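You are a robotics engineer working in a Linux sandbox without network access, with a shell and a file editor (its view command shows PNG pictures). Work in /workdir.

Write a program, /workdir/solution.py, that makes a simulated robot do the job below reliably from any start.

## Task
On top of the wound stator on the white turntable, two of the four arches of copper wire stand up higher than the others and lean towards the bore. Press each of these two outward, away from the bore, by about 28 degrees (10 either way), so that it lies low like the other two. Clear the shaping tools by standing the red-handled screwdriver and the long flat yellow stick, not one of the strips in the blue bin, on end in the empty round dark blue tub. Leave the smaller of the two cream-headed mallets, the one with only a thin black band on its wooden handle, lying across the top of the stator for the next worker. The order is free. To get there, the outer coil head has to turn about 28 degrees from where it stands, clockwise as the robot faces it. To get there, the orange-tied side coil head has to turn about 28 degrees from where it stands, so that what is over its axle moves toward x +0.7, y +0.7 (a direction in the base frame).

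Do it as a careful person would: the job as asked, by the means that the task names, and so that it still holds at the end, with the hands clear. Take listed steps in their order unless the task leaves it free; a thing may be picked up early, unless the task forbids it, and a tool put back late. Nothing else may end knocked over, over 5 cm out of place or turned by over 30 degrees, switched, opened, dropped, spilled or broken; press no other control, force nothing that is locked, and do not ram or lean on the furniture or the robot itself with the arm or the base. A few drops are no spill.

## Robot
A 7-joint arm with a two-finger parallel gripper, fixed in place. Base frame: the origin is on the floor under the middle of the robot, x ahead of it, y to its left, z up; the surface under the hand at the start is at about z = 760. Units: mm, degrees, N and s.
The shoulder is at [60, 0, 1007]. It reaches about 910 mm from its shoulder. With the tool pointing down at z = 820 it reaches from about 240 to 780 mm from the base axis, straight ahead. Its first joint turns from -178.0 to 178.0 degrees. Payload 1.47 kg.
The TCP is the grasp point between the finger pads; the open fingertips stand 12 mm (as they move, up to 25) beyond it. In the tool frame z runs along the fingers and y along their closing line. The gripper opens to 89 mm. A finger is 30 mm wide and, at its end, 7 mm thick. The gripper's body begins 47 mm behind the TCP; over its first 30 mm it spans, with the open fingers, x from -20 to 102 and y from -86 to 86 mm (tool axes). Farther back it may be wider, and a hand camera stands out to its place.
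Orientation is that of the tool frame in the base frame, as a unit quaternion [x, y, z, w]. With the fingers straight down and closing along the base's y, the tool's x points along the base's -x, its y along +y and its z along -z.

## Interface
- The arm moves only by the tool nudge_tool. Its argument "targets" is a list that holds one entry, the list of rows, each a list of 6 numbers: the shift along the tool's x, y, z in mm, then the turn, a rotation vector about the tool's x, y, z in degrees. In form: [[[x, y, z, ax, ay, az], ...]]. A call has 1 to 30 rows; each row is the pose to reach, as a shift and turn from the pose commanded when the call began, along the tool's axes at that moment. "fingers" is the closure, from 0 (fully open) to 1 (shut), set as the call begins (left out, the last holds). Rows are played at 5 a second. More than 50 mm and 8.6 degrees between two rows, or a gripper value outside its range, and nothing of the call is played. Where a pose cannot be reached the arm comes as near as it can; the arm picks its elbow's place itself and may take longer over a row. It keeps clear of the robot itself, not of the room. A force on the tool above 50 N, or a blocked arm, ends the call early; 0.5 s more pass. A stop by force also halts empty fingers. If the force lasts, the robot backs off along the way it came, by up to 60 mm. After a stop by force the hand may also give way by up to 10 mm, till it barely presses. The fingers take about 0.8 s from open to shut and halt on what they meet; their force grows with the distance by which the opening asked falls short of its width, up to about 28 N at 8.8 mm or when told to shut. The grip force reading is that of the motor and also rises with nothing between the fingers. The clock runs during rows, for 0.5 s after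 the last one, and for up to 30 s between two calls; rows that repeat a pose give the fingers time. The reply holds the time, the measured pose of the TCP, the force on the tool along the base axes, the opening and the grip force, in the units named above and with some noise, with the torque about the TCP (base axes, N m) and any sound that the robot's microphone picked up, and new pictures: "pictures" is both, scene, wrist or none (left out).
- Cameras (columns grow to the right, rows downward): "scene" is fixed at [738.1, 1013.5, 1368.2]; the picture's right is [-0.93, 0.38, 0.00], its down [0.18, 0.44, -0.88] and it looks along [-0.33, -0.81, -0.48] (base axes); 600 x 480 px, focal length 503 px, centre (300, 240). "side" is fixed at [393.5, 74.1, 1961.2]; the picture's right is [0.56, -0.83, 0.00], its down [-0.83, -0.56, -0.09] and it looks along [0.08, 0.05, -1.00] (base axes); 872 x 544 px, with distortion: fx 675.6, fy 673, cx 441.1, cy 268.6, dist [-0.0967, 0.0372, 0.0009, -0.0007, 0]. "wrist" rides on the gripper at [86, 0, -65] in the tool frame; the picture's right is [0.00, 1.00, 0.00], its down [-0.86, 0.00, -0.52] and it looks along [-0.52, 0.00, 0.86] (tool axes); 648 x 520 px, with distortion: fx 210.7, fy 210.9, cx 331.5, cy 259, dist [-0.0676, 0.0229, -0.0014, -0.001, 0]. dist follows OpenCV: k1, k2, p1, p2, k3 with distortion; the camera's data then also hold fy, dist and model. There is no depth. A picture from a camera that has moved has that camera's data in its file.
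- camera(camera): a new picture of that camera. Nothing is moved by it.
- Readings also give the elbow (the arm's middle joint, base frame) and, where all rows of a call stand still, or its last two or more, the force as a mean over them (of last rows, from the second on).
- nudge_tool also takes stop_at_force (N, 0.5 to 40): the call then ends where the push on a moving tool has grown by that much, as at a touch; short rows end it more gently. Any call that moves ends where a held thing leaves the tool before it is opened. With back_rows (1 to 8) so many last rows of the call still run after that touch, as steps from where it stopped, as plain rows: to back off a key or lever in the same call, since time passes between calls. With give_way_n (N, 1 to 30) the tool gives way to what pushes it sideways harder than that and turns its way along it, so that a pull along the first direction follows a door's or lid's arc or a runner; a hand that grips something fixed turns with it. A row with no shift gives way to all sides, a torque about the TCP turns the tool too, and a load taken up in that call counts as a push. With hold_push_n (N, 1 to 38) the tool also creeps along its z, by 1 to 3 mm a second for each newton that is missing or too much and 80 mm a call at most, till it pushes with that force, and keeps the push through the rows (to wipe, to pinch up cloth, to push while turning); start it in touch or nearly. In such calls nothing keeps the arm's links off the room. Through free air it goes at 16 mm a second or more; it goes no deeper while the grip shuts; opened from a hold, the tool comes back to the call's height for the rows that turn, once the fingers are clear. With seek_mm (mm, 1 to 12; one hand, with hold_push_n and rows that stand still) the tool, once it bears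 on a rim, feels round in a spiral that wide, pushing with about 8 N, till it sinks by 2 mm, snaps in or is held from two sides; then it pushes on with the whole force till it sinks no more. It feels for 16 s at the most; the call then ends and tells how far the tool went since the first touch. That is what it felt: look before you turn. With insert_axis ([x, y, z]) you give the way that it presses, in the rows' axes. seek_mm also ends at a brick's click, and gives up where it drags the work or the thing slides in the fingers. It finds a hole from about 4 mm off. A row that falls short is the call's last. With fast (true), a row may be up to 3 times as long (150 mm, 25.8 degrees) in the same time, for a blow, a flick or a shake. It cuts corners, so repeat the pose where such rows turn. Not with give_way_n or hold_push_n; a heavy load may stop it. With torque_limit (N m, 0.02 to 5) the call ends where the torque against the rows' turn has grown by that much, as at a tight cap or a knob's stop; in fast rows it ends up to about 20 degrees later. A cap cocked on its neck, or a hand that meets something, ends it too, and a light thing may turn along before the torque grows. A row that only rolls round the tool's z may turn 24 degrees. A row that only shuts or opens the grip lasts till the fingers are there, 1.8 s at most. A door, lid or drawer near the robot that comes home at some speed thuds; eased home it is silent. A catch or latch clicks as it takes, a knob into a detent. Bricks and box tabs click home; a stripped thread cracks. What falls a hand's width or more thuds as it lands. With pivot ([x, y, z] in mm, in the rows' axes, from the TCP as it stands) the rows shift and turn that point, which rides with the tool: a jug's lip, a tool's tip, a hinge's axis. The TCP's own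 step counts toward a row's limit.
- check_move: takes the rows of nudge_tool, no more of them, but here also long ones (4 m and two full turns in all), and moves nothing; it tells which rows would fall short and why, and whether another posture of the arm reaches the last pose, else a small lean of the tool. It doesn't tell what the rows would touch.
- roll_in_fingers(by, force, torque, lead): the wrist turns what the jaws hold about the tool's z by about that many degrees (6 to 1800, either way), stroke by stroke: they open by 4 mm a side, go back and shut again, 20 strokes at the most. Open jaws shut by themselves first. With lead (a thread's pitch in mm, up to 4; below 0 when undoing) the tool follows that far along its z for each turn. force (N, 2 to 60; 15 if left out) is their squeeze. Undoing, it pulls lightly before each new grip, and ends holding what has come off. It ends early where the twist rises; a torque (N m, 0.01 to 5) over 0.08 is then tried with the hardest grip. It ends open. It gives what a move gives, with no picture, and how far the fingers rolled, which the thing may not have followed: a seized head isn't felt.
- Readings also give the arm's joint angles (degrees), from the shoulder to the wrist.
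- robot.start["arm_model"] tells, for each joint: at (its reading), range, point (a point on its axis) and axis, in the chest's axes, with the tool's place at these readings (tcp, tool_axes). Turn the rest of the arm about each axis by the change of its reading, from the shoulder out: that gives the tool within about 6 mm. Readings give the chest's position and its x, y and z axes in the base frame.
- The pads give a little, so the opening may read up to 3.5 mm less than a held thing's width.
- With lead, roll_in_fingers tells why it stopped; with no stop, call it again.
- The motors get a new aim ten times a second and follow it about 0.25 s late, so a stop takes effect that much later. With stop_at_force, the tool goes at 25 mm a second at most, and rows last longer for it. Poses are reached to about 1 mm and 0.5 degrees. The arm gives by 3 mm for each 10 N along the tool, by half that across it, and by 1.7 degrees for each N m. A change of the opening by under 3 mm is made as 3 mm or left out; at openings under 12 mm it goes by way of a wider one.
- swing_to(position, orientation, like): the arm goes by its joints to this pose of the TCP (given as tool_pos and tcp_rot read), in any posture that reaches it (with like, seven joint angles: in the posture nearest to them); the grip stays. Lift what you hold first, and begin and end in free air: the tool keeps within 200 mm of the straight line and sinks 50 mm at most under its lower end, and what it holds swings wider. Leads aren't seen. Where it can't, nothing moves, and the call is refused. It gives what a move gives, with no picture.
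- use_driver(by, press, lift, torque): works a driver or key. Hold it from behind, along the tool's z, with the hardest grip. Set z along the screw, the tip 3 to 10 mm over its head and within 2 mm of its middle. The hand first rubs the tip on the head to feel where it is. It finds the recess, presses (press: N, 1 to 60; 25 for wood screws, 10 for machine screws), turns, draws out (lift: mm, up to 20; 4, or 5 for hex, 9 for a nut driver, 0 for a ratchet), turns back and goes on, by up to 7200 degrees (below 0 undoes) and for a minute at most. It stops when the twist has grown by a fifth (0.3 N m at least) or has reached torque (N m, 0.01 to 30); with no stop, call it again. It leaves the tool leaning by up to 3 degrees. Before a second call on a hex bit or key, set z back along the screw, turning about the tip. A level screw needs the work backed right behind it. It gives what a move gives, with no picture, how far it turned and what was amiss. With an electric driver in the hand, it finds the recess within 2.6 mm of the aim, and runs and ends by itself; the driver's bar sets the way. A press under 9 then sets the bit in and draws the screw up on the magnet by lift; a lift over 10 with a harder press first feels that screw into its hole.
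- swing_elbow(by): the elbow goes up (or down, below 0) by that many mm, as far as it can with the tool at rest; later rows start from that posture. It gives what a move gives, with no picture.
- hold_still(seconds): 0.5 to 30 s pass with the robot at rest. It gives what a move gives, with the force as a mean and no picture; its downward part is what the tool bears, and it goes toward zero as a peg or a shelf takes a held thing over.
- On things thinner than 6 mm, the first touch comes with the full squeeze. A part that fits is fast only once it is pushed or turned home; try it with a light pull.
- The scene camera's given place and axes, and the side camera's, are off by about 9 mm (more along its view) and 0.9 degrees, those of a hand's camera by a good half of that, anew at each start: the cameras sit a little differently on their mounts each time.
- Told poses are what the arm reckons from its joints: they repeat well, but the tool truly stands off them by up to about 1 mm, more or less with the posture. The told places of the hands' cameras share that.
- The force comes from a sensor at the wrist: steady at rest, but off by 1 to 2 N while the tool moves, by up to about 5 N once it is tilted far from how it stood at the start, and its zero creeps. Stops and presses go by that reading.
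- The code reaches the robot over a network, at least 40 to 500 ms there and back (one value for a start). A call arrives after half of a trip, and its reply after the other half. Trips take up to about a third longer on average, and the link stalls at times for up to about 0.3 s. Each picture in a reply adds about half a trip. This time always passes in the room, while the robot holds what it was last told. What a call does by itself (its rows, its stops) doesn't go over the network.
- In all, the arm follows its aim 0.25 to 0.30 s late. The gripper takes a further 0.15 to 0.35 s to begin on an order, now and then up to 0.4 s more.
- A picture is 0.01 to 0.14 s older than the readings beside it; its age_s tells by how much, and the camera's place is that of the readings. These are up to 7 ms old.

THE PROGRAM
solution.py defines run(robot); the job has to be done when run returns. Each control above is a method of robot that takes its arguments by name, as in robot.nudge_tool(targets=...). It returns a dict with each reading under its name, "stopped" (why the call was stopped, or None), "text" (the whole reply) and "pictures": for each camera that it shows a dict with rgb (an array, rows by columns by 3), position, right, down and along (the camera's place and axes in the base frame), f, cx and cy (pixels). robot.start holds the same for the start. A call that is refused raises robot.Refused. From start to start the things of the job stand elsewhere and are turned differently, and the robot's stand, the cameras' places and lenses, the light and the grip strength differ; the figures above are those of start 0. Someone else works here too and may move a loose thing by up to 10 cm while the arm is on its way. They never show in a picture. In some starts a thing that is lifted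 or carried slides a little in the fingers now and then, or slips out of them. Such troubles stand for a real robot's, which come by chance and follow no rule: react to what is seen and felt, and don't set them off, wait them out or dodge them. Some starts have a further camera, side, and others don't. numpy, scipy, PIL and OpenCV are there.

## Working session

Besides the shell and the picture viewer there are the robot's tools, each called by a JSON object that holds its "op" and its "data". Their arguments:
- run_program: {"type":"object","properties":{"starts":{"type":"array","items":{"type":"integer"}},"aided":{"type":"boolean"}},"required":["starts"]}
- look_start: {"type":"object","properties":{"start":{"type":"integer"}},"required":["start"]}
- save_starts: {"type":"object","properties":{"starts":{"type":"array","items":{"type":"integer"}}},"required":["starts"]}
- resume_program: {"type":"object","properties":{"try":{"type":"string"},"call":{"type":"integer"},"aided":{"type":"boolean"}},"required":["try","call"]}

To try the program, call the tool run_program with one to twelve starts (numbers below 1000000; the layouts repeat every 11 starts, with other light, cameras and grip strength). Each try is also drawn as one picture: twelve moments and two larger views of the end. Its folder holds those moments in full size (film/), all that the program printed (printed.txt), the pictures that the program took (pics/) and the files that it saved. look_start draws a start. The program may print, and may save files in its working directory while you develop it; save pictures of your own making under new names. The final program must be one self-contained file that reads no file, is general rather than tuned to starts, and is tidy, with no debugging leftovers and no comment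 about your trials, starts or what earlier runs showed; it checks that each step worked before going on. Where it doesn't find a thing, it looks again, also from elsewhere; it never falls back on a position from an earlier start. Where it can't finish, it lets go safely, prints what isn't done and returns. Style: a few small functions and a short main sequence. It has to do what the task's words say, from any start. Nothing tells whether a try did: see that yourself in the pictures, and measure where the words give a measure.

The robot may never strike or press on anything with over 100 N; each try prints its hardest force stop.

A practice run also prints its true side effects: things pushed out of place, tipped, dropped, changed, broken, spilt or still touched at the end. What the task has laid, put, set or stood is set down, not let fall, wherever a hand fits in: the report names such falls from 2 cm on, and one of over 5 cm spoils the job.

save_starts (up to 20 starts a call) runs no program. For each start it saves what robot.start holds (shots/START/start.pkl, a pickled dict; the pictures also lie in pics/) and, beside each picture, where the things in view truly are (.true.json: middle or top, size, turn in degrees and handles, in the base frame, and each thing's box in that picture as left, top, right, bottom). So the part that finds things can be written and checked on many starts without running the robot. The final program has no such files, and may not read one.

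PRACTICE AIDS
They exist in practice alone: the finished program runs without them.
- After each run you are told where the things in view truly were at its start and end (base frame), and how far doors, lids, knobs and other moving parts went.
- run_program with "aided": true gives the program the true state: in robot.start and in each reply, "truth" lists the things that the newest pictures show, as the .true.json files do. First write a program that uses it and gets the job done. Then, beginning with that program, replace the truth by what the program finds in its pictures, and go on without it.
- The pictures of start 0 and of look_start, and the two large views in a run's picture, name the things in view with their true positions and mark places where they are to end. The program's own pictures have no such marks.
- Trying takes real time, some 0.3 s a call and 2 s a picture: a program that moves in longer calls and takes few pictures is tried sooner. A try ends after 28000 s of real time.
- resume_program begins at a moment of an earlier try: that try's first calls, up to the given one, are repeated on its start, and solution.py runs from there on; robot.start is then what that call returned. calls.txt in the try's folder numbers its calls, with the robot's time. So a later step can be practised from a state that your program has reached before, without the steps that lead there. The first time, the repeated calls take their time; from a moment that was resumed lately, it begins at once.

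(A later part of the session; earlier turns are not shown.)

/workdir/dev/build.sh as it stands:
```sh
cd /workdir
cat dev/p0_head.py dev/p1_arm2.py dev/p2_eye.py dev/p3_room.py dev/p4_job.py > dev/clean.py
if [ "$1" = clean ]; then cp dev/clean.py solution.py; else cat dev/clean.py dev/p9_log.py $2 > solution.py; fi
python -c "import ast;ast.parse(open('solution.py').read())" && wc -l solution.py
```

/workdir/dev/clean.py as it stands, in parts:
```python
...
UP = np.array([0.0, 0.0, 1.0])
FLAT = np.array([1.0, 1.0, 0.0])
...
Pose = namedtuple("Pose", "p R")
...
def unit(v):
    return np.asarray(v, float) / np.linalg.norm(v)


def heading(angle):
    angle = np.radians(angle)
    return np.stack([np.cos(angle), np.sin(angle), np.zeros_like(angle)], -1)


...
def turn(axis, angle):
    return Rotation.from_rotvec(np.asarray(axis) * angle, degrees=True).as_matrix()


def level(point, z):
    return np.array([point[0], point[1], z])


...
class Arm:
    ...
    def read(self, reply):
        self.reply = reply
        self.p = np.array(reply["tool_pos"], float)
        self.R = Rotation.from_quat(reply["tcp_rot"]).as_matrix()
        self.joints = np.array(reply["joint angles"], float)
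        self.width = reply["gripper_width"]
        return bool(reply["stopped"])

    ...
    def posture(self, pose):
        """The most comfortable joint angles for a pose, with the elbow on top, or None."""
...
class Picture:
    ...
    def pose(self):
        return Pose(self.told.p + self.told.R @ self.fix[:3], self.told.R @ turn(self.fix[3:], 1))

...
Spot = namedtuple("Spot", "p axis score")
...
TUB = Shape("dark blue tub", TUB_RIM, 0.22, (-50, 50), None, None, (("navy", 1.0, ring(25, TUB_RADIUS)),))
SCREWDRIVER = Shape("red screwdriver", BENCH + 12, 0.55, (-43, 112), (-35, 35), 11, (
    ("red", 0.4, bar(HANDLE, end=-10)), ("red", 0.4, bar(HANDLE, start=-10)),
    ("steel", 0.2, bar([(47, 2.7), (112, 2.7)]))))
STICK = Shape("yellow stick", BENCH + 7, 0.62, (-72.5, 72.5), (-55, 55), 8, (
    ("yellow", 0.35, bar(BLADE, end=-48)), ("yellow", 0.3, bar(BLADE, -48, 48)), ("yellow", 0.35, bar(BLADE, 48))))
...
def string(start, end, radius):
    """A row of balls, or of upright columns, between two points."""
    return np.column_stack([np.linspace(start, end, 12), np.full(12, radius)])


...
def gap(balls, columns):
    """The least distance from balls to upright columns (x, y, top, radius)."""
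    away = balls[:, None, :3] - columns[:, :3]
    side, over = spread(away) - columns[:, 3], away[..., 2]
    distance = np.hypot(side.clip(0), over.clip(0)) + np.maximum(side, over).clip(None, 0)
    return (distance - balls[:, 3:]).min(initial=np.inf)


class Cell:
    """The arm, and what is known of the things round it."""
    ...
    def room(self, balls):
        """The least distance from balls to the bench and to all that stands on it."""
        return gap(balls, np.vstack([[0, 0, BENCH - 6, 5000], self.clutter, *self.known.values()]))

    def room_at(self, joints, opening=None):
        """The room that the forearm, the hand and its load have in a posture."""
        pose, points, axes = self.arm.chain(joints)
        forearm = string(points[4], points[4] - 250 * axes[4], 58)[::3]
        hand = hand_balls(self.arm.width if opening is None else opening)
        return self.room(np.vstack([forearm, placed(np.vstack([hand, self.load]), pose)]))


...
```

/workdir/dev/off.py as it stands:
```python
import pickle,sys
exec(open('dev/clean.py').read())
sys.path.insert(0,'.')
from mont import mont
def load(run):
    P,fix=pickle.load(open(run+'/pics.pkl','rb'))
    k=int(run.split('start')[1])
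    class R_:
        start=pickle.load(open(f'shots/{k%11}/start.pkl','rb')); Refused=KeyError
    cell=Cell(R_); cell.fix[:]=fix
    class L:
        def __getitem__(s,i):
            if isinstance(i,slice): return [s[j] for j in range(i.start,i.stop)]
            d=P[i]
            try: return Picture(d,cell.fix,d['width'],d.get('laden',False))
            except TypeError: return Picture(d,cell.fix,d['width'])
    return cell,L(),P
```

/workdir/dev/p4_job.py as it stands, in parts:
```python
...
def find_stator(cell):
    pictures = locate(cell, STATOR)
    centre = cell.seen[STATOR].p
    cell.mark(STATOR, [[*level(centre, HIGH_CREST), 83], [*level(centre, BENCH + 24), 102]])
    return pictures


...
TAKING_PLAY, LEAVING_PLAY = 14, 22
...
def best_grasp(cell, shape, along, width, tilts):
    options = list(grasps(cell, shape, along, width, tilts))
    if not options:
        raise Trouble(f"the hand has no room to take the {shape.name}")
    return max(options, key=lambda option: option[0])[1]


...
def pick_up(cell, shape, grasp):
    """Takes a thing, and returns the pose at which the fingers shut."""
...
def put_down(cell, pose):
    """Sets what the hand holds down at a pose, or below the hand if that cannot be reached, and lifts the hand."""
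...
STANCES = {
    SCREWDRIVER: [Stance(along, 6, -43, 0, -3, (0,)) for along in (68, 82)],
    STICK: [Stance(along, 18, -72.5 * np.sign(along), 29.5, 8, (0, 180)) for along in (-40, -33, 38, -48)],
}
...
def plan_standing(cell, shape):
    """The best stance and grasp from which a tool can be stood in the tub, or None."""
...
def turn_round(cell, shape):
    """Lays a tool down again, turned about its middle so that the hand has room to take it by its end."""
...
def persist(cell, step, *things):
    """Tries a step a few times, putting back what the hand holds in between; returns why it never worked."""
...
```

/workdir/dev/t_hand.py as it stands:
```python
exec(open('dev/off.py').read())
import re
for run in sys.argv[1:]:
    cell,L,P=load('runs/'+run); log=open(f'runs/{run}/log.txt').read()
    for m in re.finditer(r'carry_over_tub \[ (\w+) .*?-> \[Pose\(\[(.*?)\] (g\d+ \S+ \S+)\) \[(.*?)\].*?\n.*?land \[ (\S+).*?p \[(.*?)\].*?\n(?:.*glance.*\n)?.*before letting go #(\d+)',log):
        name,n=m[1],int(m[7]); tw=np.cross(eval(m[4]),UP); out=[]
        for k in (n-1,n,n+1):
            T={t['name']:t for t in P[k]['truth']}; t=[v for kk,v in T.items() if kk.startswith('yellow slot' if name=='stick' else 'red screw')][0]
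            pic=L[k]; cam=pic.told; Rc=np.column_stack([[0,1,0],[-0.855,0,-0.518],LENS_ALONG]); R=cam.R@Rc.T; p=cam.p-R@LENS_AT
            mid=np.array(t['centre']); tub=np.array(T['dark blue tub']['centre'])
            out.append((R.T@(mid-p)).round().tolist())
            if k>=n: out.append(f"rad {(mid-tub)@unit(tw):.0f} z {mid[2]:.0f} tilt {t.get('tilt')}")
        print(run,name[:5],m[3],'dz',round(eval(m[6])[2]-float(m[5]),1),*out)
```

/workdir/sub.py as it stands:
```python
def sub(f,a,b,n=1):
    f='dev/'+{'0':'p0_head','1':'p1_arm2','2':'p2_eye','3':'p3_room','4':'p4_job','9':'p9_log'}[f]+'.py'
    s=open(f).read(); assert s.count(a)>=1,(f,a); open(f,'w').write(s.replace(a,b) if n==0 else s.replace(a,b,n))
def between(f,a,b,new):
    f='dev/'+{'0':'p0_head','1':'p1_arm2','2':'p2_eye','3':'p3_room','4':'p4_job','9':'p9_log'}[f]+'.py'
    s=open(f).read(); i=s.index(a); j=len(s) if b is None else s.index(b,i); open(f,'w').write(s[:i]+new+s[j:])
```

View /workdir/v/h.png

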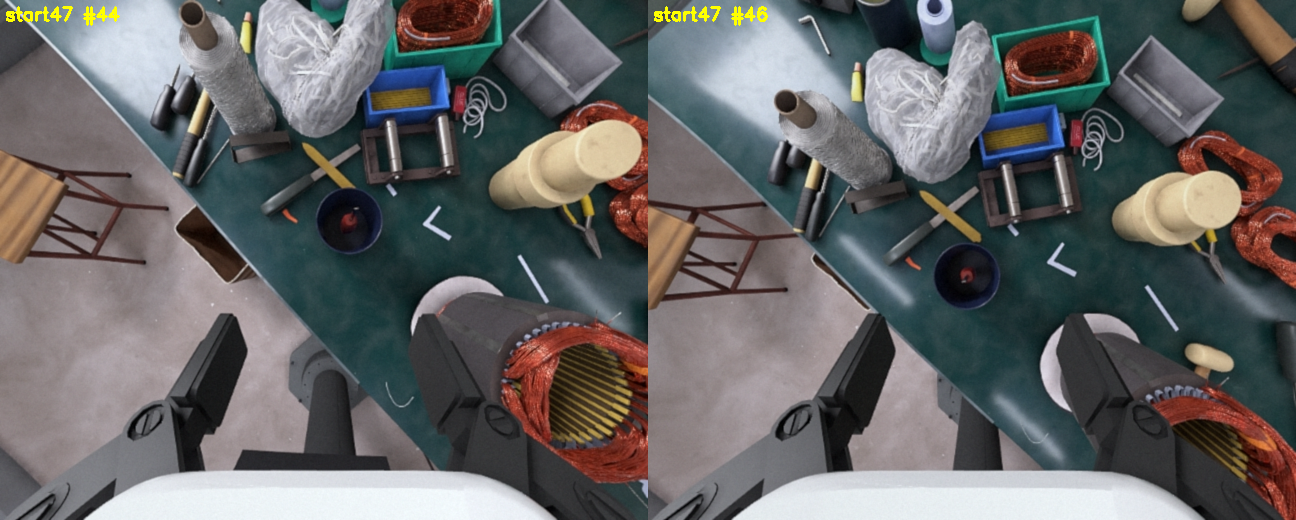

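```bash
cd /workdir; cat > dev/t_moved.py <<'E'
import pickle,glob,numpy as np,os
seen=set()
for f in sorted(glob.glob('runs/*/pics.pkl'),reverse=True):
    k=int(f.split('start')[1].split('/')[0])
    if k in seen: continue
    try: P,fix=pickle.load(open(f,'rb'))
    except Exception as e: continue
    if not P or 'truth' not in P[-1] or len(P)<35: continue
    seen.add(k); first={}; done=set(); out=[]
    for n,p in enumerate(P):
        for t in p['truth']:
            if 'centre' not in t: continue
            nm=t['name']; c=np.array(t['centre'])
            if nm not in first: first[nm]=(c,t.get('yaw'))
            d=c-first[nm][0]
            if nm not in done and np.linalg.norm(d)>20:
                done.add(nm)
                if abs(d[2])<15 and 'coil' not in nm: out.append(f"#{n} {nm} {d.round().tolist()} yaw {first[nm][1]}->{t.get('yaw')}")
    if out: print(f.split('/')[1],out)
print(len(seen),sorted(seen))
E
python dev/t_moved.py; cat dev/t_plan.py
```

```text
031_start52 ['#5 insulation paper strip [268.0, -35.0, 0.0] yaw None->None', '#30 cradle roller [16.0, -93.0, 0.0] yaw None->None', '#32 yellow slot stick [-29.0, -79.0, 6.0] yaw -130.0->-142.0', '#53 phase insulation paper [-14.0, -30.0, 0.0] yaw None->None']
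031_start50 ['#7 insulation paper strip [-269.0, 36.0, 0.0] yaw None->None', '#30 cradle roller [16.0, -92.0, 0.0] yaw None->None', '#43 phase insulation paper [-1.0, -35.0, -1.0] yaw None->None']
031_start47 ['#6 insulation paper strip [268.0, -35.0, 0.0] yaw None->None', '#14 cradle roller [15.0, -93.0, 0.0] yaw None->None', '#18 dark blue tub [57.0, 54.0, 0.0] yaw -135.0->-135.0', '#102 phase insulation paper [-2.0, -35.0, -1.0] yaw None->None']
031_start45 ['#5 insulation paper strip [215.0, 165.0, 0.0] yaw None->None', '#14 cradle roller [77.0, -55.0, 0.0] yaw None->None', '#43 phase insulation paper [23.0, -26.0, -1.0] yaw None->None']
030_start44 ['#6 insulation paper strip [215.0, 165.0, 0.0] yaw None->None', '#14 cradle roller [77.0, -55.0, 0.0] yaw None->None', '#43 phase insulation paper [23.0, -26.0, -1.0] yaw None->None']
030_start41 ['#5 insulation paper strip [268.0, -35.0, 0.0] yaw None->None', '#19 red screwdriver [35.0, -58.0, 1.0] yaw -46.0->-19.0', '#27 cradle roller [16.0, -93.0, 0.0] yaw None->None', '#52 phase insulation paper [-2.0, -35.0, -1.0] yaw None->None']
030_start38 ['#5 insulation paper strip [215.0, 165.0, 0.0] yaw None->None', '#14 cradle roller [77.0, -55.0, 0.0] yaw None->None', '#18 dark blue tub [20.0, 67.0, 0.0] yaw -18.0->-17.0', '#67 phase insulation paper [23.0, -25.0, -1.0] yaw None->None']
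029_start43 ['#6 insulation paper strip [215.0, 165.0, 0.0] yaw None->None', '#31 cradle roller [77.0, -55.0, 0.0] yaw None->None', '#43 phase insulation paper [23.0, -26.0, -1.0] yaw None->None']
029_start42 ['#6 insulation paper strip [268.0, -35.0, 0.0] yaw None->None', '#14 cradle roller [15.0, -93.0, 0.0] yaw None->None', '#43 phase insulation paper [-2.0, -35.0, -1.0] yaw None->None']
029_start40 ['#5 insulation paper strip [215.0, 165.0, 0.0] yaw None->None', '#13 cradle roller [-77.0, 55.0, 0.0] yaw None->None', '#43 phase insulation paper [23.0, -26.0, -1.0] yaw None->None']
029_start39 ['#7 insulation paper strip [-269.0, 36.0, 0.0] yaw None->None', '#30 cradle roller [16.0, -92.0, 0.0] yaw None->None', '#43 phase insulation paper [-1.0, -35.0, -1.0] yaw None->None']
029_start37 ['#6 insulation paper strip [268.0, -35.0, 0.0] yaw None->None', '#14 cradle roller [16.0, -92.0, 0.0] yaw None->None', '#43 phase insulation paper [-2.0, -34.0, -1.0] yaw None->None']
029_start36 ['#6 insulation paper strip [268.0, -35.0, 0.0] yaw None->None', '#14 cradle roller [15.0, -92.0, 0.0] yaw None->None', '#19 red screwdriver [49.0, 41.0, 1.0] yaw -119.0->17.0', '#53 phase insulation paper [-2.0, -35.0, -1.0] yaw None->None']
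029_start35 ['#5 insulation paper strip [215.0, 165.0, 0.0] yaw None->None', '#14 cradle roller [77.0, -55.0, 0.0] yaw None->None', '#43 phase insulation paper [23.0, -25.0, -1.0] yaw None->None']
026_start34 ['#5 insulation paper strip [215.0, 165.0, 0.0] yaw None->None', '#14 cradle roller [77.0, -55.0, 0.0] yaw None->None', '#43 phase insulation paper [23.0, -26.0, -1.0] yaw None->None']
026_start33 ['#6 insulation paper strip [215.0, 165.0, 0.0] yaw None->None', '#14 cradle roller [77.0, -55.0, 0.0] yaw None->None', '#43 phase insulation paper [23.0, -26.0, -1.0] yaw None->None']
026_start32 ['#6 insulation paper strip [215.0, 165.0, 0.0] yaw None->None', '#30 cradle roller [77.0, -55.0, 0.0] yaw None->None', '#43 phase insulation paper [23.0, -26.0, -1.0] yaw None->None']
026_start31 ['#6 insulation paper strip [268.0, -35.0, 0.0] yaw None->None', '#14 cradle roller [15.0, -93.0, 0.0] yaw None->None', '#43 phase insulation paper [-2.0, -35.0, -1.0] yaw None->None']
026_start30 ['#5 insulation paper strip [268.0, -35.0, 0.0] yaw None->None', '#30 cradle roller [16.0, -93.0, 0.0] yaw None->None', '#43 phase insulation paper [-2.0, -35.0, -1.0] yaw None->None']
026_start26 ['#6 insulation paper strip [268.0, -35.0, 0.0] yaw None->None', '#14 cradle roller [16.0, -92.0, 0.0] yaw None->None', '#43 phase insulation paper [-2.0, -34.0, -1.0] yaw None->None']
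026_start24 ['#5 insulation paper strip [215.0, 165.0, 0.0] yaw None->None', '#14 cradle roller [77.0, -55.0, 0.0] yaw None->None', '#43 phase insulation paper [23.0, -26.0, -1.0] yaw None->None']
026_start23 ['#5 insulation paper strip [215.0, 165.0, 0.0] yaw None->None', '#14 cradle roller [77.0, -55.0, 0.0] yaw None->None', '#43 phase insulation paper [23.0, -26.0, -1.0] yaw None->None']
025_start29 ['#4 insulation paper strip [-215.0, -165.0, 0.0] yaw None->None', '#5 cradle roller [77.0, -55.0, 0.0] yaw None->None', '#43 phase insulation paper [23.0, -25.0, -1.0] yaw None->None']
025_start27 ['#5 insulation paper strip [215.0, 165.0, 0.0] yaw None->None', '#14 cradle roller [77.0, -55.0, 0.0] yaw None->None', '#43 phase insulation paper [23.0, -26.0, -1.0] yaw None->None']
025_start25 ['#6 insulation paper strip [268.0, -35.0, 0.0] yaw None->None', '#14 cradle roller [15.0, -93.0, 0.0] yaw None->None', '#19 red screwdriver [49.0, 40.0, 1.0] yaw -119.0->16.0', '#53 phase insulation paper [-2.0, -35.0, -1.0] yaw None->None']
025_start22 ['#5 insulation paper strip [215.0, 165.0, 0.0] yaw None->None', '#14 cradle roller [77.0, -55.0, 0.0] yaw None->None', '#43 phase insulation paper [23.0, -26.0, -1.0] yaw None->None']
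024_start28 ['#7 insulation paper strip [-269.0, 36.0, 0.0] yaw None->None', '#30 cradle roller [16.0, -92.0, 0.0] yaw None->None', '#43 phase insulation paper [-1.0, -35.0, -1.0] yaw None->None']
024_start21 ['#6 insulation paper strip [215.0, 165.0, 0.0] yaw None->None', '#39 cradle roller [77.0, -55.0, 0.0] yaw None->None', '#51 phase insulation paper [23.0, -26.0, -1.0] yaw None->None']
024_start19 ['#5 insulation paper strip [268.0, -35.0, 0.0] yaw None->None', '#30 cradle roller [16.0, -92.0, 0.0] yaw None->None', '#43 phase insulation paper [-2.0, -35.0, -1.0] yaw None->None']
024_start18 ['#4 insulation paper strip [-215.0, -165.0, 0.0] yaw None->None', '#5 cradle roller [77.0, -55.0, 0.0] yaw None->None', '#61 phase insulation paper [23.0, -26.0, -1.0] yaw None->None']
024_start16 ['#5 insulation paper strip [215.0, 165.0, 0.0] yaw None->None', '#14 cradle roller [77.0, -55.0, 0.0] yaw None->None', '#43 phase insulation paper [23.0, -26.0, -1.0] yaw None->None']
024_start12 ['#5 insulation paper strip [215.0, 165.0, 0.0] yaw None->None', '#14 cradle roller [77.0, -55.0, 0.0] yaw None->None', '#43 phase insulation paper [23.0, -26.0, -1.0] yaw None->None']
022_start20 ['#6 insulation paper strip [268.0, -35.0, 0.0] yaw None->None', '#14 cradle roller [15.0, -93.0, 0.0] yaw None->None', '#43 phase insulation paper [-2.0, -35.0, -1.0] yaw None->None']
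022_start17 ['#7 insulation paper strip [-269.0, 36.0, 0.0] yaw None->None', '#18 dark blue tub [5.0, -85.0, 0.0] yaw 59.0->57.0', '#23 cradle roller [16.0, -92.0, 0.0] yaw None->None', '#46 phase insulation paper [-1.0, -35.0, -1.0] yaw None->None']
022_start15 ['#5 insulation paper strip [268.0, -35.0, 0.0] yaw None->None', '#14 cradle roller [16.0, -92.0, 0.0] yaw None->None', '#43 phase insulation paper [-2.0, -34.0, -1.0] yaw None->None']
022_start14 ['#6 insulation paper strip [268.0, -35.0, 0.0] yaw None->None', '#14 cradle roller [15.0, -93.0, 0.0] yaw None->None', '#19 red screwdriver [50.0, 37.0, 0.0] yaw -119.0->15.0', '#53 phase insulation paper [-2.0, -35.0, -1.0] yaw None->None']
022_start13 ['#5 insulation paper strip [215.0, 165.0, 0.0] yaw None->None', '#14 cradle roller [77.0, -55.0, 0.0] yaw None->None', '#43 phase insulation paper [23.0, -26.0, -1.0] yaw None->None']
022_start11 ['#5 insulation paper strip [215.0, 165.0, 0.0] yaw None->None', '#14 cradle roller [77.0, -55.0, 0.0] yaw None->None', '#43 phase insulation paper [23.0, -26.0, -1.0] yaw None->None']
015_start9 ['#6 insulation paper strip [268.0, -35.0, 0.0] yaw None->None', '#14 cradle roller [15.0, -93.0, 0.0] yaw None->None', '#42 phase insulation paper [2.0, 35.0, 1.0] yaw None->None']
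015_start8 ['#5 insulation paper strip [268.0, -35.0, 0.0] yaw None->None', '#39 cradle roller [16.0, -93.0, 0.0] yaw None->None', '#52 phase insulation paper [-2.0, -35.0, -1.0] yaw None->None']
015_start7 ['#5 insulation paper strip [215.0, 165.0, 0.0] yaw None->None', '#13 cradle roller [-77.0, 55.0, 0.0] yaw None->None', '#43 phase insulation paper [23.0, -26.0, -1.0] yaw None->None']
015_start5 ['#5 insulation paper strip [215.0, 165.0, 0.0] yaw None->None', '#14 cradle roller [77.0, -55.0, 0.0] yaw None->None', '#59 phase insulation paper [23.0, -26.0, -1.0] yaw None->None']
015_start3 ['#6 insulation paper strip [268.0, -35.0, 0.0] yaw None->None', '#14 cradle roller [15.0, -93.0, 0.0] yaw None->None', '#19 red screwdriver [49.0, 38.0, 1.0] yaw -119.0->15.0', '#81 phase insulation paper [2.0, 35.0, 1.0] yaw None->None']
015_start1 ['#5 insulation paper strip [215.0, 165.0, 0.0] yaw None->None', '#14 cradle roller [77.0, -55.0, 0.0] yaw None->None', '#43 phase insulation paper [23.0, -25.0, -1.0] yaw None->None']
014_start6 ['#7 insulation paper strip [-269.0, 36.0, 0.0] yaw None->None', '#30 cradle roller [16.0, -92.0, 0.0] yaw None->None', '#43 phase insulation paper [-1.0, -35.0, -1.0] yaw None->None']
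014_start10 ['#6 insulation paper strip [215.0, 165.0, 0.0] yaw None->None', '#30 cradle roller [77.0, -55.0, 0.0] yaw None->None', '#43 phase insulation paper [23.0, -26.0, -1.0] yaw None->None']
013_start4 ['#5 insulation paper strip [268.0, -35.0, 0.0] yaw None->None', '#14 cradle roller [16.0, -92.0, 0.0] yaw None->None', '#43 phase insulation paper [-2.0, -34.0, -1.0] yaw None->None']
013_start2 ['#6 insulation paper strip [215.0, 165.0, 0.0] yaw None->None', '#14 cradle roller [77.0, -55.0, 0.0] yaw None->None', '#43 phase insulation paper [23.0, -26.0, -1.0] yaw None->None']
013_start0 ['#6 insulation paper strip [215.0, 165.0, 0.0] yaw None->None', '#14 cradle roller [77.0, -55.0, 0.0] yaw None->None', '#61 phase insulation paper [23.0, -25.0, -1.0] yaw None->None']
49 [0, 1, 2, 3, 4, 5, 6, 7, 8, 9, 10, 11, 12, 13, 14, 15, 16, 17, 18, 19, 20, 21, 22, 23, 24, 25, 26, 27, 28, 29, 30, 31, 32, 33, 34, 35, 36, 37, 38, 39, 40, 41, 42, 43, 44, 45, 47, 50, 52]
# kinematic dry run of the planning with true places and recorded clutter
exec(open('dev/off.py').read())
import os,time,json
RUN={0:'013_start0',2:'013_start2',4:'013_start4',3:'014_start3',6:'014_start6',7:'014_start7',9:'014_start9',10:'014_start10',1:'013_start2',5:'013_start2',8:'014_start8'}
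LAY={0:((518,98),(462,310),(394,444,2),(536,488,95),(571,-104,-154)),1:((468,148),(453,377),(311,441,-123),(486,538,95),(521,-54,-154)),2:((468,148),(430,360),(304,431,66),(486,537,95),(521,-54,-154)),
3:((506,-226),(629,-49),(576,37,-119),(794,37,50),(401,-407,161)),4:((435,-368),(555,-214),(482,-84,-134),(724,-105,50),(330,-548,161)),5:((468,148),(423,348),(326,371,-96),(486,537,95),(521,-54,-154)),
6:((365,-438),(487,-219),(468,-112,48),(653,-175,50),(259,-619,161)),7:((418,98),(362,326),(245,263,-69),(436,487,95),(471,-104,-154)),8:((435,-226),(535,-35),(570,103,-46),(724,37,50),(330,-407,161)),
9:((506,-297),(629,-120),(548,-17,-148),(794,-34,50),(401,-478,161)),10:((518,148),(455,331),(338,334,-113),(536,537,95),(571,-54,-154))}
def spots(l):
    st,tub,sd,sk,ml=l; ax=lambda y,s: unit(heading(float(y))+UP*np.radians(s))
    return {STATOR:Spot(level(st,COILS)+[2,0,0],heading(0),1),TUB:Spot(level(tub,TUB_RIM),heading(0),1),SCREWDRIVER:Spot(level(sd,772.)-34*heading(float(sd[2])),ax(sd[2],-4),1),STICK:Spot(level(sk,769.),ax(sk[2],5),1),MALLET:Spot(level(ml,779.),ax(ml[2],-4),1)}
def clutter(k):
    f=f'v/clut{k}.npy'
    if not os.path.exists(f):
        cell,L,P=load('runs/'+RUN[k]); log=open(f'runs/{RUN[k]}/log.txt').read()
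        import re
        for m in sorted(set(re.findall(r'spot_in \[\[#(\d+) #\d+ #\d+\] (?:tub|screwdriver|stick|mallet)',log)),key=int): cell.scan(L[int(m):int(m)+3])
        S=spots(LAY[int(RUN[k].split('start')[1])])
        cell.forget(np.array([[*S[STATOR].p,150],[*S[TUB].p,60]]))
        for s in (SCREWDRIVER,STICK,MALLET): cell.forget(string(*(S[s].p+np.outer(s.ends,S[s].axis)),22 if s is MALLET else 4))
        np.save(f,cell.clutter)
    return np.load(f)
fit=lambda pictures,shape,spot: spot
Cell.closeups=property(lambda s:[],lambda s,v:None)
def dry(k,seed=0,verbose=False):
    cell,L,P=load('runs/'+RUN[k]); arm=cell.arm; cell.clutter=clutter(k); S=spots(LAY[k]); rng=np.random.default_rng(seed); notes=[]; st=dict(j2=0,z=0,n=0,room=99)
    if seed:
        for _ in range(200):
            T=dict(S)
            for s in (TUB,SCREWDRIVER): T[s]=S[s]._replace(p=S[s].p+rng.uniform(-45,45,3)*FLAT,axis=turn(UP,rng.uniform(-180,180)*(s is not TUB))@S[s].axis)
            body=string(*(T[SCREWDRIVER].p+np.outer(SCREWDRIVER.ends,T[SCREWDRIVER].axis)),11)
            if spread(T[TUB].p-S[STATOR].p)>175 and gap(body,np.vstack([[*T[TUB].p,65],[*S[STATOR].p,120],cell.clutter,string(*(S[STICK].p+np.outer(STICK.ends,S[STICK].axis)),10)]))>5 and gap(np.array([[*level(T[TUB].p,790),60]]),cell.clutter)>0: break
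        S=T
    def setj(j,pose=None):
        arm.joints=np.array(j); pose=pose or arm.chain(j)[0]; arm.p,arm.R=pose; st['j2']=min(st['j2'],j[1]); st['z']=max(st['z'],arm.p[2]); st['n']+=1
    def slide(shift,step=0,twist=(0,0,0),**o):
        pose=Pose(arm.p+shift,turn(np.array(twist),1)@arm.R); j=arm.solve(pose,arm.joints)
        if arm.margin(j)<0: notes.append(f'slide short {pose.p.round()} {None if j is None else j.round()}'); j=arm.joints if j is None else j
        setj(j,pose); return False
    arm.slide=slide; arm.swing=lambda pose,j: setj(j,pose); arm.grip=lambda w: setattr(arm,'width',w); cell.snap=lambda: None
    def land(z,s): slide(UP*(z-arm.p[2])); st['room']=min(st['room'],cell.room(placed(hand_balls(arm.width),arm)))
    arm.land=land; arm.touch=lambda low,*a,**k: (slide(UP*(max(low+14,arm.p[2]-45)-arm.p[2])) if low>900 else None) or True
    cell.scan=lambda p: None; intub=[]; on=[]
    def locate_(cell,shape):
        if not len(cell.load): arm.width=89
        cell.seen[shape]=S[shape]; return close_views(cell,S[shape].p,1260 if shape is STATOR else 1160)
    def standing_(p,tub,shape): return dict(intub).get(shape)
    def let_go_(cell):
        if len(cell.load):
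            b=placed(cell.load,arm); shape=cur[0]
            if spread(b[0,:3]-S[TUB].p)<60 and spread(b[-1,:3]-S[TUB].p)<60: intub.append((shape,b)); notes.append(f'{shape.name[:3]} g{np.degrees(np.arccos(-arm.R[2,2])):.0f} cam{arm.R[2,0]:.0f} r{cell.room(placed(hand_balls(30),arm)):.0f}')
            elif shape is MALLET and b[0,2]>900: on.append(1)
            else: S[shape]=S[shape]._replace(axis=unit(b[-1,:3]-b[0,:3])); notes.append('put down')
        cell.load,cell.taken_from=np.zeros((0,4)),None
    def check_(cell,g): arm.width=g.width
    globals().update(locate=locate_,standing=standing_,let_go=let_go_,check_grip=check_,still_there=lambda *a:True,calibrate=lambda p:None,mallet_on_stator=lambda c:(find_stator(c),bool(on))[1],spot_in=lambda p,s,*a:S[s],raised_side=lambda *a:6 if LAY[k][0][1]>0 else -39)
    cur=[None]; t0=time.time()
    for step,*a in [(look_round,),(press_coil_heads,),(stand_tool,SCREWDRIVER),(stand_tool,STICK),(lay_mallet,)]:
        cur[0]=a[0] if a else MALLET
        for n in range(3):
            try: step(cell,*a); break
            except Trouble as e:
                if verbose: import traceback; traceback.print_exc()
                notes.append(f'!{e}'); put_down(cell,cell.taken_from)
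        else: notes.append('FAILED')
    return f"{k}/{seed} j2 {st['j2']:.0f} z {st['z']:.0f} moves {st['n']} room {st['room']:.0f} cpu {time.time()-t0:.0f} {notes}"
if __name__=='__main__':
    from multiprocessing import Pool
    jobs=[(k,int(s)) for s in sys.argv[1].split(',') for k in (range(11) if len(sys.argv)<3 else map(int,sys.argv[2].split(',')))]
    for k in set(j[0] for j in jobs): clutter(k)
    with Pool(os.cpu_count()) as p:
        for r in p.starmap(dry,[(*j,len(sys.argv)>3) for j in jobs],1): print(r[:330])
```

```bash
cd /workdir; nproc; python - <<'E'
s=open('dev/t_plan.py').read()
s=s.replace("""            body=string(*(T[SCREWDRIVER]""","""            if seed>=100: T=dict(S); T[TUB]=S[TUB]._replace(p=S[TUB].p+rng.uniform(60,100)*heading(rng.uniform(0,360)))
            body=string(*(T[SCREWDRIVER]""")
s=s.replace("rng=np.random.default_rng(seed)","rng=np.random.default_rng(seed*11+k)")
s=s.replace("gap(np.array([[*level(T[TUB].p,790),60]]),cell.clutter)>0: break\n        S=T","gap(np.array([[*level(T[TUB].p,790),60]]),np.vstack([cell.clutter,string(*(S[STICK].p+np.outer(STICK.ends,S[STICK].axis)+UP*30),10)]))>0: break\n        notes.append(str((T[TUB].p-S[TUB].p)[:2].round().tolist())); S=T")
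s=s.replace("S[shape]._replace(axis=unit(b[-1,:3]-b[0,:3]))","S[shape]._replace(axis=unit(b[-1,:3]-b[0,:3]),p=level(b[0,:3]-shape.ends[0]*unit(b[-1,:3]-b[0,:3]),S[shape].p[2]))")
s=s.replace("print(r[:330])","print(r[:260]) if os.environ.get('ALL') or '!' in r or 'short' in r else None")
s=s.replace("notes.append(f'!{e}')","notes.append('!'+str(e).replace('the hand has no room to take the','noroom'))")
open('dev/t_plan.py','w').write(s)
E
time OMP_NUM_THREADS=1 timeout 560 python dev/t_plan.py 100,101,102,103
```

```text
2
5/102 j2 -49 z 1220 moves 130 room -2 cpu 21 ['[74.0, 46.0]', 'red g91 cam1 r15', 'put down', '!noroom yellow stick to the tub', 'slide short [ 486.  537. 1046.] None', 'yel g93 cam1 r23']
6/102 j2 -43 z 1220 moves 108 room -2 cpu 8 ['[60.0, 36.0]', 'red g81 cam-1 r20', '!noroom yellow stick to the tub', '!noroom yellow stick to the tub', '!noroom yellow stick to the tub', 'FAILED']
7/102 j2 -58 z 1220 moves 135 room -2 cpu 7 ['[-17.0, -65.0]', 'put down', '!noroom red screwdriver to the tub', 'red g81 cam1 r20', 'yel g103 cam1 r17']
real	2m55.969s
user	5m41.696s
sys	0m1.462s
```

```bash
cd /workdir; python - <<'E'
from sub import sub, between
between('4','def turn_round(','def carry_over_tub','''def lay_anew(cell, shape):
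    """Lays a tool down again, turned about its middle or where the other has lain, so that its end can be taken."""
    spot, grasp = cell.seen[shape], best_grasp(cell, shape, 0, 2 * shape.girth + 2, (0, 10, -10, 20, -20))
    places = [level(cell.seen[tool].p, spot.p[2]) for tool in (shape, *STANCES) if tool is shape or tool in cell.known]
    turns = sorted((turn(UP, angle) for angle in range(45, 360, 45)), key=lambda R: -(spot.p * FLAT) @ R @ spot.axis)
    for place, R in itertools.product(places, turns):
        cell.seen[shape] = anew = spot._replace(p=place, axis=R @ spot.axis)
        joints = cell.arm.posture(Pose(place + R @ (grasp.pose.p - spot.p), R @ grasp.pose.R))
        free = cell.room(string(*(place + UP * 12 + np.outer(shape.ends, anew.axis)), shape.girth)) > 0
        free = free and joints is not None and cell.room_at(joints, grasp.width + LEAVING_PLAY) > 0
        fits = free and plan_standing(cell, shape)
        cell.seen[shape] = spot
        if fits:
            held = pick_up(cell, shape, grasp)
            put_down(cell, Pose(place + R @ (held.p - spot.p), R @ held.R))
            cell.seen[shape] = anew
            return


''')
sub('4','''for tool in (shape, *STANCES) if tool is shape or tool in cell.known]''','''for tool in [shape, *(STANCES.keys() & cell.known)]]''')
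sub('4','        turn_round(cell, shape)','        lay_anew(cell, shape)')
sub('9',"'turn_round'","'lay_anew'")
E
sh dev/build.sh; ALL=1 OMP_NUM_THREADS=1 python dev/t_plan.py 102,0 3,6; grep -n "plan_standing \[ stick" runs/031_start47/log.txt | head -1; grep " 29[0-9]\.[0-9] s" runs/031_start47/calls.txt
```

```text
1067 solution.py
3/102 j2 -46 z 1220 moves 125 room -2 cpu 9 ['[79.0, -38.0]', 'red g91 cam1 r15', 'yel g93 cam-1 r15']
6/102 j2 -43 z 1220 moves 132 room -2 cpu 13 ['[60.0, 36.0]', 'red g81 cam-1 r20', 'put down', '!noroom yellow stick to the tub', 'yel g93 cam1 r23']
3/0 j2 -46 z 1220 moves 142 room -2 cpu 9 ['put down', '!noroom red screwdriver to the tub', 'red g81 cam1 r20', 'yel g103 cam1 r17']
6/0 j2 -43 z 1220 moves 108 room -2 cpu 7 ['red g91 cam1 r15', 'yel g83 cam-1 r26']
63:310.6 plan_standing [ stick] -> None 
168 291.3 s nudge_tool
169 294.8 s swing_to
170 295.6 s nudge_tool
171 296.8 s swing_to
172 297.6 s nudge_tool
173 298.6 s swing_to
174 299.4 s nudge_tool
```

{"op": "run_program", "data": {"starts": [47,46,48,49], "aided": true}}

```text
start 47: the program ran to its end; ended at 458 s after 264 calls; force stops 0; side effects: none; picture: runs/034_start47/film.png
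truly, at the start (base frame, mm): outer coil head middle [509.0, -271.0, 971.0], turned to -28.0 degrees (shut -30.0, open 14.0); orange-tied side coil head middle [543.0, -226.0, 973.0], turned to -28.0 degrees (shut -30.0, open 14.0); red screwdriver middle [576.0, 37.0, 769.0], turned -119.0 degrees; dark blue tub middle [629.0, -49.0, 803.0], turned -135.0 degrees; yellow slot stick middle [794.0, 37.0, 769.0], turned -130.0 degrees; small nylon mallet middle [401.0, -407.0, 774.0], turned 161.0 degrees; wound stator middle [506.0, -226.0, 872.0], turned -180.0 degrees; untied side coil head middle [464.0, -226.0, 964.0], turned to -0.0 degrees (shut -30.0, open 14.0); inner coil head middle [509.0, -181.0, 964.0], turned to -0.0 degrees (shut -30.0, open 36.0)
truly, at the end (base frame, mm): outer coil head middle [508.0, -281.0, 962.0], turned to -0.6 degrees (shut -30.0, open 14.0); orange-tied side coil head middle [553.0, -227.0, 965.0], turned to -4.2 degrees (shut -30.0, open 14.0); red screwdriver middle [630.0, -53.0, 841.0], turned -62.0 degrees; dark blue tub middle [629.0, -49.0, 803.0], turned -135.0 degrees; yellow slot stick middle [607.0, -13.0, 836.0], turned 125.0 degrees; small nylon mallet middle [491.0, -243.0, 983.0], turned -142.0 degrees; wound stator middle [506.0, -226.0, 872.0], turned 179.0 degrees; untied side coil head middle [464.0, -225.0, 964.0], turned to -0.2 degrees (shut -30.0, open 14.0); inner coil head middle [510.0, -182.0, 964.0], turned to -0.1 degrees (shut -30.0, open 36.0); turntable middle [509.0, -226.0, 776.0], turned to -1.2 degrees (shut 0.0, open 360.0); turntable base middle [509.0, -226.0, 765.0], turned -135.0 degrees; insulation paper strip middle [342.0, -340.0, 760.0], its own corners [[313.0, -290.0,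 760.0], [306.0, -295.0, 760.0], [370.0, -391.0, 760.0], [378.0, -386.0, 760.0]], 100% lying open; insulation paper strip middle [610.0, -375.0, 760.0], its own corners [[653.0, -340.0, 760.0], [563.0, -405.0, 760.0], [567.0, -410.0, 760.0], [657.0, -346.0, 760.0]], 100% lying open; thread offcut middle [365.0, -115.0, 761.0]
truly, parts that move: outer coil head turns from -30 (shut) to 14 (open) degrees: -28 at the start, -28 to -0.6 on the way, -0.6 at the end; orange-tied side coil head turns from -30 (shut) to 14 (open) degrees: -28 at the start, -28 to -4.2 on the way, -4.2 at the end; untied side coil head turns from -30 (shut) to 14 (open) degrees: -0 at the start, -0.2 to -0 on the way, -0.2 at the end; inner coil head turns from -30 (shut) to 36 (open) degrees: -0 at the start, -0.1 to -0 on the way, -0.1 at the end; turntable turns from 0 (shut) to 360 (open) degrees: 0 at the start, -2.7 to 3.2 on the way, -1.2 at the end; cradle roller turns from 0 (shut) to 360 (open) degrees: -0 at the start, -0 to -0 on the way, -0 at the end; tongs arm turns from 0 (shut) to 17 (open) degrees: -0 at the start, -0 to -0 on the way, -0 at the end; cradle roller turns from 0 (shut) to 360 (open) degrees: -0 at the start, -0 to -0 on the way, -0 at the end

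start 46: the program ran to its end; ended at 370 s after 205 calls; force stops 0; side effects: none; picture: runs/034_start46/film.png
truly, at the start (base frame, mm): outer coil head middle [501.0, 118.0, 971.0], turned to -28.0 degrees (shut -30.0, open 14.0); orange-tied side coil head middle [494.0, 174.0, 973.0], turned to -28.0 degrees (shut -30.0, open 14.0); red screwdriver middle [304.0, 431.0, 769.0], turned 66.0 degrees; dark blue tub middle [430.0, 360.0, 803.0], turned -90.0 degrees; yellow slot stick middle [486.0, 537.0, 769.0], turned -85.0 degrees; small nylon mallet middle [521.0, -54.0, 774.0], turned -154.0 degrees; wound stator middle [468.0, 148.0, 872.0], turned -135.0 degrees; inner coil head middle [438.0, 182.0, 964.0], turned to -0.0 degrees (shut -30.0, open 36.0); untied side coil head middle [438.0, 118.0, 964.0], turned to -0.0 degrees (shut -30.0, open 14.0)
truly, at the end (base frame, mm): outer coil head middle [514.0, 117.0, 962.0], turned to 0.2 degrees (shut -30.0, open 14.0); orange-tied side coil head middle [498.0, 186.0, 964.0], turned to -1.2 degrees (shut -30.0, open 14.0); red screwdriver middle [435.0, 359.0, 841.0], turned -31.0 degrees; dark blue tub middle [430.0, 360.0, 803.0], turned -90.0 degrees; yellow slot stick middle [389.0, 371.0, 836.0], turned 165.0 degrees; small nylon mallet middle [478.0, 127.0, 981.0], turned -74.0 degrees; wound stator middle [468.0, 147.0, 872.0], turned -127.0 degrees; untied side coil head middle [443.0, 114.0, 964.0], turned to -0.2 degrees (shut -30.0, open 14.0); inner coil head middle [435.0, 177.0, 964.0], turned to -0.1 degrees (shut -30.0, open 36.0); turntable middle [470.0, 150.0, 776.0], turned to 7.8 degrees (shut 0.0, open 360.0); turntable base middle [470.0, 150.0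, 765.0], turned -90.0 degrees; insulation paper strip middle [647.0, 116.0, 760.0], its own corners [[652.0, 171.0, 760.0], [635.0, 62.0, 760.0], [641.0, 61.0, 760.0], [659.0, 170.0, 760.0]], 100% lying open; nylon shaping mandrel middle [726.0, 283.0, 832.0], turned -90.0 degrees; insulation paper strip middle [432.0, -49.0, 760.0], its own corners [[376.0, -33.0, 760.0], [375.0, -42.0, 760.0], [488.0, -65.0, 760.0], [490.0, -56.0, 760.0]], 100% lying open
truly, parts that move: outer coil head turns from -30 (shut) to 14 (open) degrees: -28 at the start, -28 to 0.2 on the way, 0.2 at the end; orange-tied side coil head turns from -30 (shut) to 14 (open) degrees: -28 at the start, -28 to -1.2 on the way, -1.2 at the end; inner coil head turns from -30 (shut) to 36 (open) degrees: -0 at the start, -0.1 to -0 on the way, -0.1 at the end; untied side coil head turns from -30 (shut) to 14 (open) degrees: -0 at the start, -0.3 to -0 on the way, -0.2 at the end; turntable turns from 0 (shut) to 360 (open) degrees: 0 at the start, -1 to 7.9 on the way, 7.8 at the end; cradle roller turns from 0 (shut) to 360 (open) degrees: -0 at the start, -0 to -0 on the way, -0 at the end; tongs arm turns from 0 (shut) to 17 (open) degrees: -0 at the start, -0 to -0 on the way, -0 at the end; cradle roller turns from 0 (shut) to 360 (open) degrees: -0 at the start, -0 to -0 on the way, -0 at the end

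start 48: the program ran to its end; ended at 404 s after 211 calls; force stops 0; side effects: none; picture: runs/034_start48/film.png
truly, at the start (base frame, mm): outer coil head middle [438.0, -412.0, 971.0], turned to -28.0 degrees (shut -30.0, open 14.0); orange-tied side coil head middle [473.0, -367.0, 973.0], turned to -28.0 degrees (shut -30.0, open 14.0); red screwdriver middle [482.0, -84.0, 769.0], turned -134.0 degrees; dark blue tub middle [555.0, -214.0, 803.0], turned 148.0 degrees; yellow slot stick middle [724.0, -105.0, 769.0], turned -130.0 degrees; small nylon mallet middle [330.0, -548.0, 774.0], turned 161.0 degrees; wound stator middle [435.0, -368.0, 872.0], turned -180.0 degrees; inner coil head middle [438.0, -323.0, 964.0], turned to -0.0 degrees (shut -30.0, open 36.0); untied side coil head middle [393.0, -368.0, 964.0], turned to -0.0 degrees (shut -30.0, open 14.0)
truly, at the end (base frame, mm): outer coil head middle [440.0, -423.0, 962.0], turned to -0.7 degrees (shut -30.0, open 14.0); orange-tied side coil head middle [482.0, -366.0, 966.0], turned to -5.2 degrees (shut -30.0, open 14.0); red screwdriver middle [554.0, -217.0, 841.0], turned -109.0 degrees; dark blue tub middle [555.0, -214.0, 803.0], turned 148.0 degrees; yellow slot stick middle [519.0, -193.0, 835.0], turned 156.0 degrees; small nylon mallet middle [421.0, -386.0, 983.0], turned -136.0 degrees; wound stator middle [435.0, -368.0, 872.0], turned -178.0 degrees; untied side coil head middle [393.0, -369.0, 964.0], turned to -0.3 degrees (shut -30.0, open 14.0); inner coil head middle [437.0, -323.0, 964.0], turned to -0.2 degrees (shut -30.0, open 36.0); turntable middle [439.0, -368.0, 776.0], turned to 2.0 degrees (shut 0.0, open 360.0); insulation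 paper strip middle [271.0, -482.0, 760.0], its own corners [[243.0, -431.0, 760.0], [235.0, -436.0, 760.0], [299.0, -532.0, 760.0], [307.0, -527.0, 760.0]], 100% lying open; thread offcut middle [295.0, -257.0, 761.0]; insulation paper strip middle [539.0, -517.0, 760.0], its own corners [[582.0, -482.0, 760.0], [493.0, -546.0, 760.0], [497.0, -552.0, 760.0], [586.0, -487.0, 760.0]], 100% lying open
truly, parts that move: outer coil head turns from -30 (shut) to 14 (open) degrees: -28 at the start, -28 to -0.7 on the way, -0.7 at the end; orange-tied side coil head turns from -30 (shut) to 14 (open) degrees: -28 at the start, -28 to -5.2 on the way, -5.2 at the end; inner coil head turns from -30 (shut) to 36 (open) degrees: -0 at the start, -0.2 to -0 on the way, -0.2 at the end; untied side coil head turns from -30 (shut) to 14 (open) degrees: -0 at the start, -0.3 to -0 on the way, -0.3 at the end; turntable turns from 0 (shut) to 360 (open) degrees: 0 at the start, -3.9 to 3.1 on the way, 2 at the end; long-nose pliers handle turns from 0 (shut) to 32 (open) degrees: 0 at the start, 0 to 0 on the way, 0 at the end; cradle roller turns from 0 (shut) to 360 (open) degrees: -0 at the start, -0 to -0 on the way, -0 at the end; cradle roller turns from 0 (shut) to 360 (open) degrees: -0 at the start, -0 to -0 on the way, -0 at the end

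start 49: the program ran to its end; ended at 537 s after 256 calls; force stops 0; side effects: none; picture: runs/034_start49/film.png
truly, at the start (base frame, mm): outer coil head middle [501.0, 118.0, 971.0], turned to -28.0 degrees (shut -30.0, open 14.0); orange-tied side coil head middle [494.0, 174.0, 973.0], turned to -28.0 degrees (shut -30.0, open 14.0); red screwdriver middle [326.0, 371.0, 769.0], turned -96.0 degrees; dark blue tub middle [423.0, 348.0, 803.0], turned -18.0 degrees; yellow slot stick middle [486.0, 538.0, 769.0], turned -85.0 degrees; small nylon mallet middle [521.0, -54.0, 774.0], turned -154.0 degrees; wound stator middle [468.0, 148.0, 872.0], turned -135.0 degrees; untied side coil head middle [438.0, 118.0, 964.0], turned to -0.0 degrees (shut -30.0, open 14.0); inner coil head middle [438.0, 182.0, 964.0], turned to -0.0 degrees (shut -30.0, open 36.0); insulation paper strip middle [432.0, -49.0, 760.0], its own corners [[376.0, -33.0, 760.0], [375.0, -42.0, 760.0], [488.0, -65.0, 760.0], [490.0, -56.0, 760.0]], 100% lying open; turntable middle [470.0, 150.0, 776.0], turned to 0.0 degrees (shut 0.0, open 360.0); thread offcut middle [290.0, 127.0, 761.0]
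truly, at the end (base frame, mm): outer coil head middle [507.0, 110.0, 963.0], turned to -1.8 degrees (shut -30.0, open 14.0); orange-tied side coil head middle [503.0, 181.0, 965.0], turned to -2.6 degrees (shut -30.0, open 14.0); red screwdriver middle [422.0, 347.0, 841.0], turned 2.0 degrees; dark blue tub middle [423.0, 348.0, 803.0], turned -18.0 degrees; yellow slot stick middle [382.0, 336.0, 836.0], turned -167.0 degrees; small nylon mallet middle [469.0, 125.0, 982.0], turned -96.0 degrees; wound stator middle [468.0, 148.0, 872.0], turned -137.0 degrees; untied side coil head middle [437.0, 119.0, 964.0], turned to -0.3 degrees (shut -30.0, open 14.0); inner coil head middle [440.0, 183.0, 964.0], turned to -0.2 degrees (shut -30.0, open 36.0); turntable middle [470.0, 150.0, 776.0], turned to -1.9 degrees (shut 0.0, open 360.0); insulation paper strip middle [647.0, 116.0, 760.0], its own corners [[652.0, 171.0, 760.0], [635.0, 62.0, 760.0], [641.0, 61.0, 760.0], [659.0, 170.0, 760.0]], 100% lying open; nylon shaping mandrel middle [726.0, 283.0, 832.0], turned -90.0 degrees; insulation paper strip middle [432.0, -49.0, 760.0], its own corners [[376.0, -33.0, 760.0], [375.0, -42.0, 760.0], [488.0, -65.0, 760.0], [490.0, -56.0, 760.0]], 100% lying open
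truly, parts that move: outer coil head turns from -30 (shut) to 14 (open) degrees: -28 at the start, -28 to -1.8 on the way, -1.8 at the end; orange-tied side coil head turns from -30 (shut) to 14 (open) degrees: -28 at the start, -28 to -2.6 on the way, -2.6 at the end; untied side coil head turns from -30 (shut) to 14 (open) degrees: -0 at the start, -0.3 to -0 on the way, -0.3 at the end; inner coil head turns from -30 (shut) to 36 (open) degrees: -0 at the start, -0.2 to -0 on the way, -0.2 at the end; turntable turns from 0 (shut) to 360 (open) degrees: 0 at the start, -2.5 to 2.8 on the way, -1.9 at the end; long-nose pliers handle turns from 0 (shut) to 32 (open) degrees: 0 at the start, 0 to 0 on the way, 0 at the end; cradle roller turns from 0 (shut) to 360 (open) degrees: -0 at the start, -0 to -0 on the way, -0 at the end; tongs arm turns from 0 (shut) to 17 (open) degrees: -0 at the start, -0 to -0 on the way, -0 at the end
```

```bash
cd /workdir; grep -h '!!\|refused\|swing off\|stop:' runs/034_start4[6789]/log.txt | cut -c1-190; python dev/t_hand.py 034_start46 034_start47 034_start48 034_start49 | grep stick; cat > dev/x5.py <<'E'

def _run(robot):
    cell = Cell(robot)
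    for step in ((look_round,), (find_stator,), (stand_tool, STICK)):
        print(persist(cell, *step) if step[0] is not find_stator else len(find_stator(cell)))
        if step[0] is look_round: cell.seen[SCREWDRIVER] = Spot(np.array([592.8, 66.9, 773.6]), heading(-119), 1)
E
sh dev/build.sh dev dev/x5.py
```

```text
39.1   refused swing, glided Pose([424, -192, 1095] g51 az-24 camz0.8) [-22.0, -46.2, -6.8, 157.8, -5.2, 17.6, -0.3]
196.3 !! stand_tool [ screwdriver] Trouble('the hand has no room to take the red screwdriver to the tub') | p [592.2, 65.9, 895.0] F [0.1, -0.2, 0.1] w 45.3 
185.8 !! pick_up [ screwdriver Grasp(68 1 -30 [53, 6, 0, 148, 89, 15, 63])] Trouble('the red screwdriver has been moved') | p [322.4, 327.4, 849.3] F [-0.1, -0.3, -0.3] w 19.9 
185.8 !! stand_tool [ screwdriver] Trouble('the red screwdriver has been moved') | p [322.4, 327.4, 849.3] F [-0.1, -0.3, -0.3] w 19.9 
339.4 !! pick_up [ stick Grasp(-40 -1 30.0 [44, 38, 0, 99, 48, 31, 90])] Trouble('the yellow stick has been moved') | p [490.8, 486.5, 849.5] F [0.0, 0.0, 0.0] w 31.5 
339.4 !! stand_tool [ stick] Trouble('the yellow stick has been moved') | p [490.8, 486.5, 849.5] F [0.0, 0.0, 0.0] w 31.5 
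034_start46 stick g94 az-15 camz1.0 dz -0.1 [-40.0, 0.0, 16.0] [-41.0, -1.0, 16.0] rad 42 z 836 tilt 96 [-41.0, -1.0, 16.0] rad 42 z 836 tilt 96
034_start47 stick g94 az-60 camz1.0 dz 0.0 [-40.0, -0.0, 15.0] [-40.0, -1.0, 15.0] rad 41 z 836 tilt 96 [-40.0, -0.0, 14.0] rad 42 z 836 tilt 96
034_start48 stick g76 az-30 camz-1.0 dz -0.9 [35.0, -1.0, 34.0] [35.0, 1.0, 33.0] rad 39 z 836 tilt 98 [37.0, 1.0, 30.0] rad 42 z 835 tilt 100
034_start49 stick g75 az15 camz-1.0 dz -0.1 [37.0, -1.0, 35.0] [37.0, 1.0, 34.0] rad 43 z 836 tilt 96 [37.0, 1.0, 34.0] rad 43 z 836 tilt 97
1073 solution.py
```

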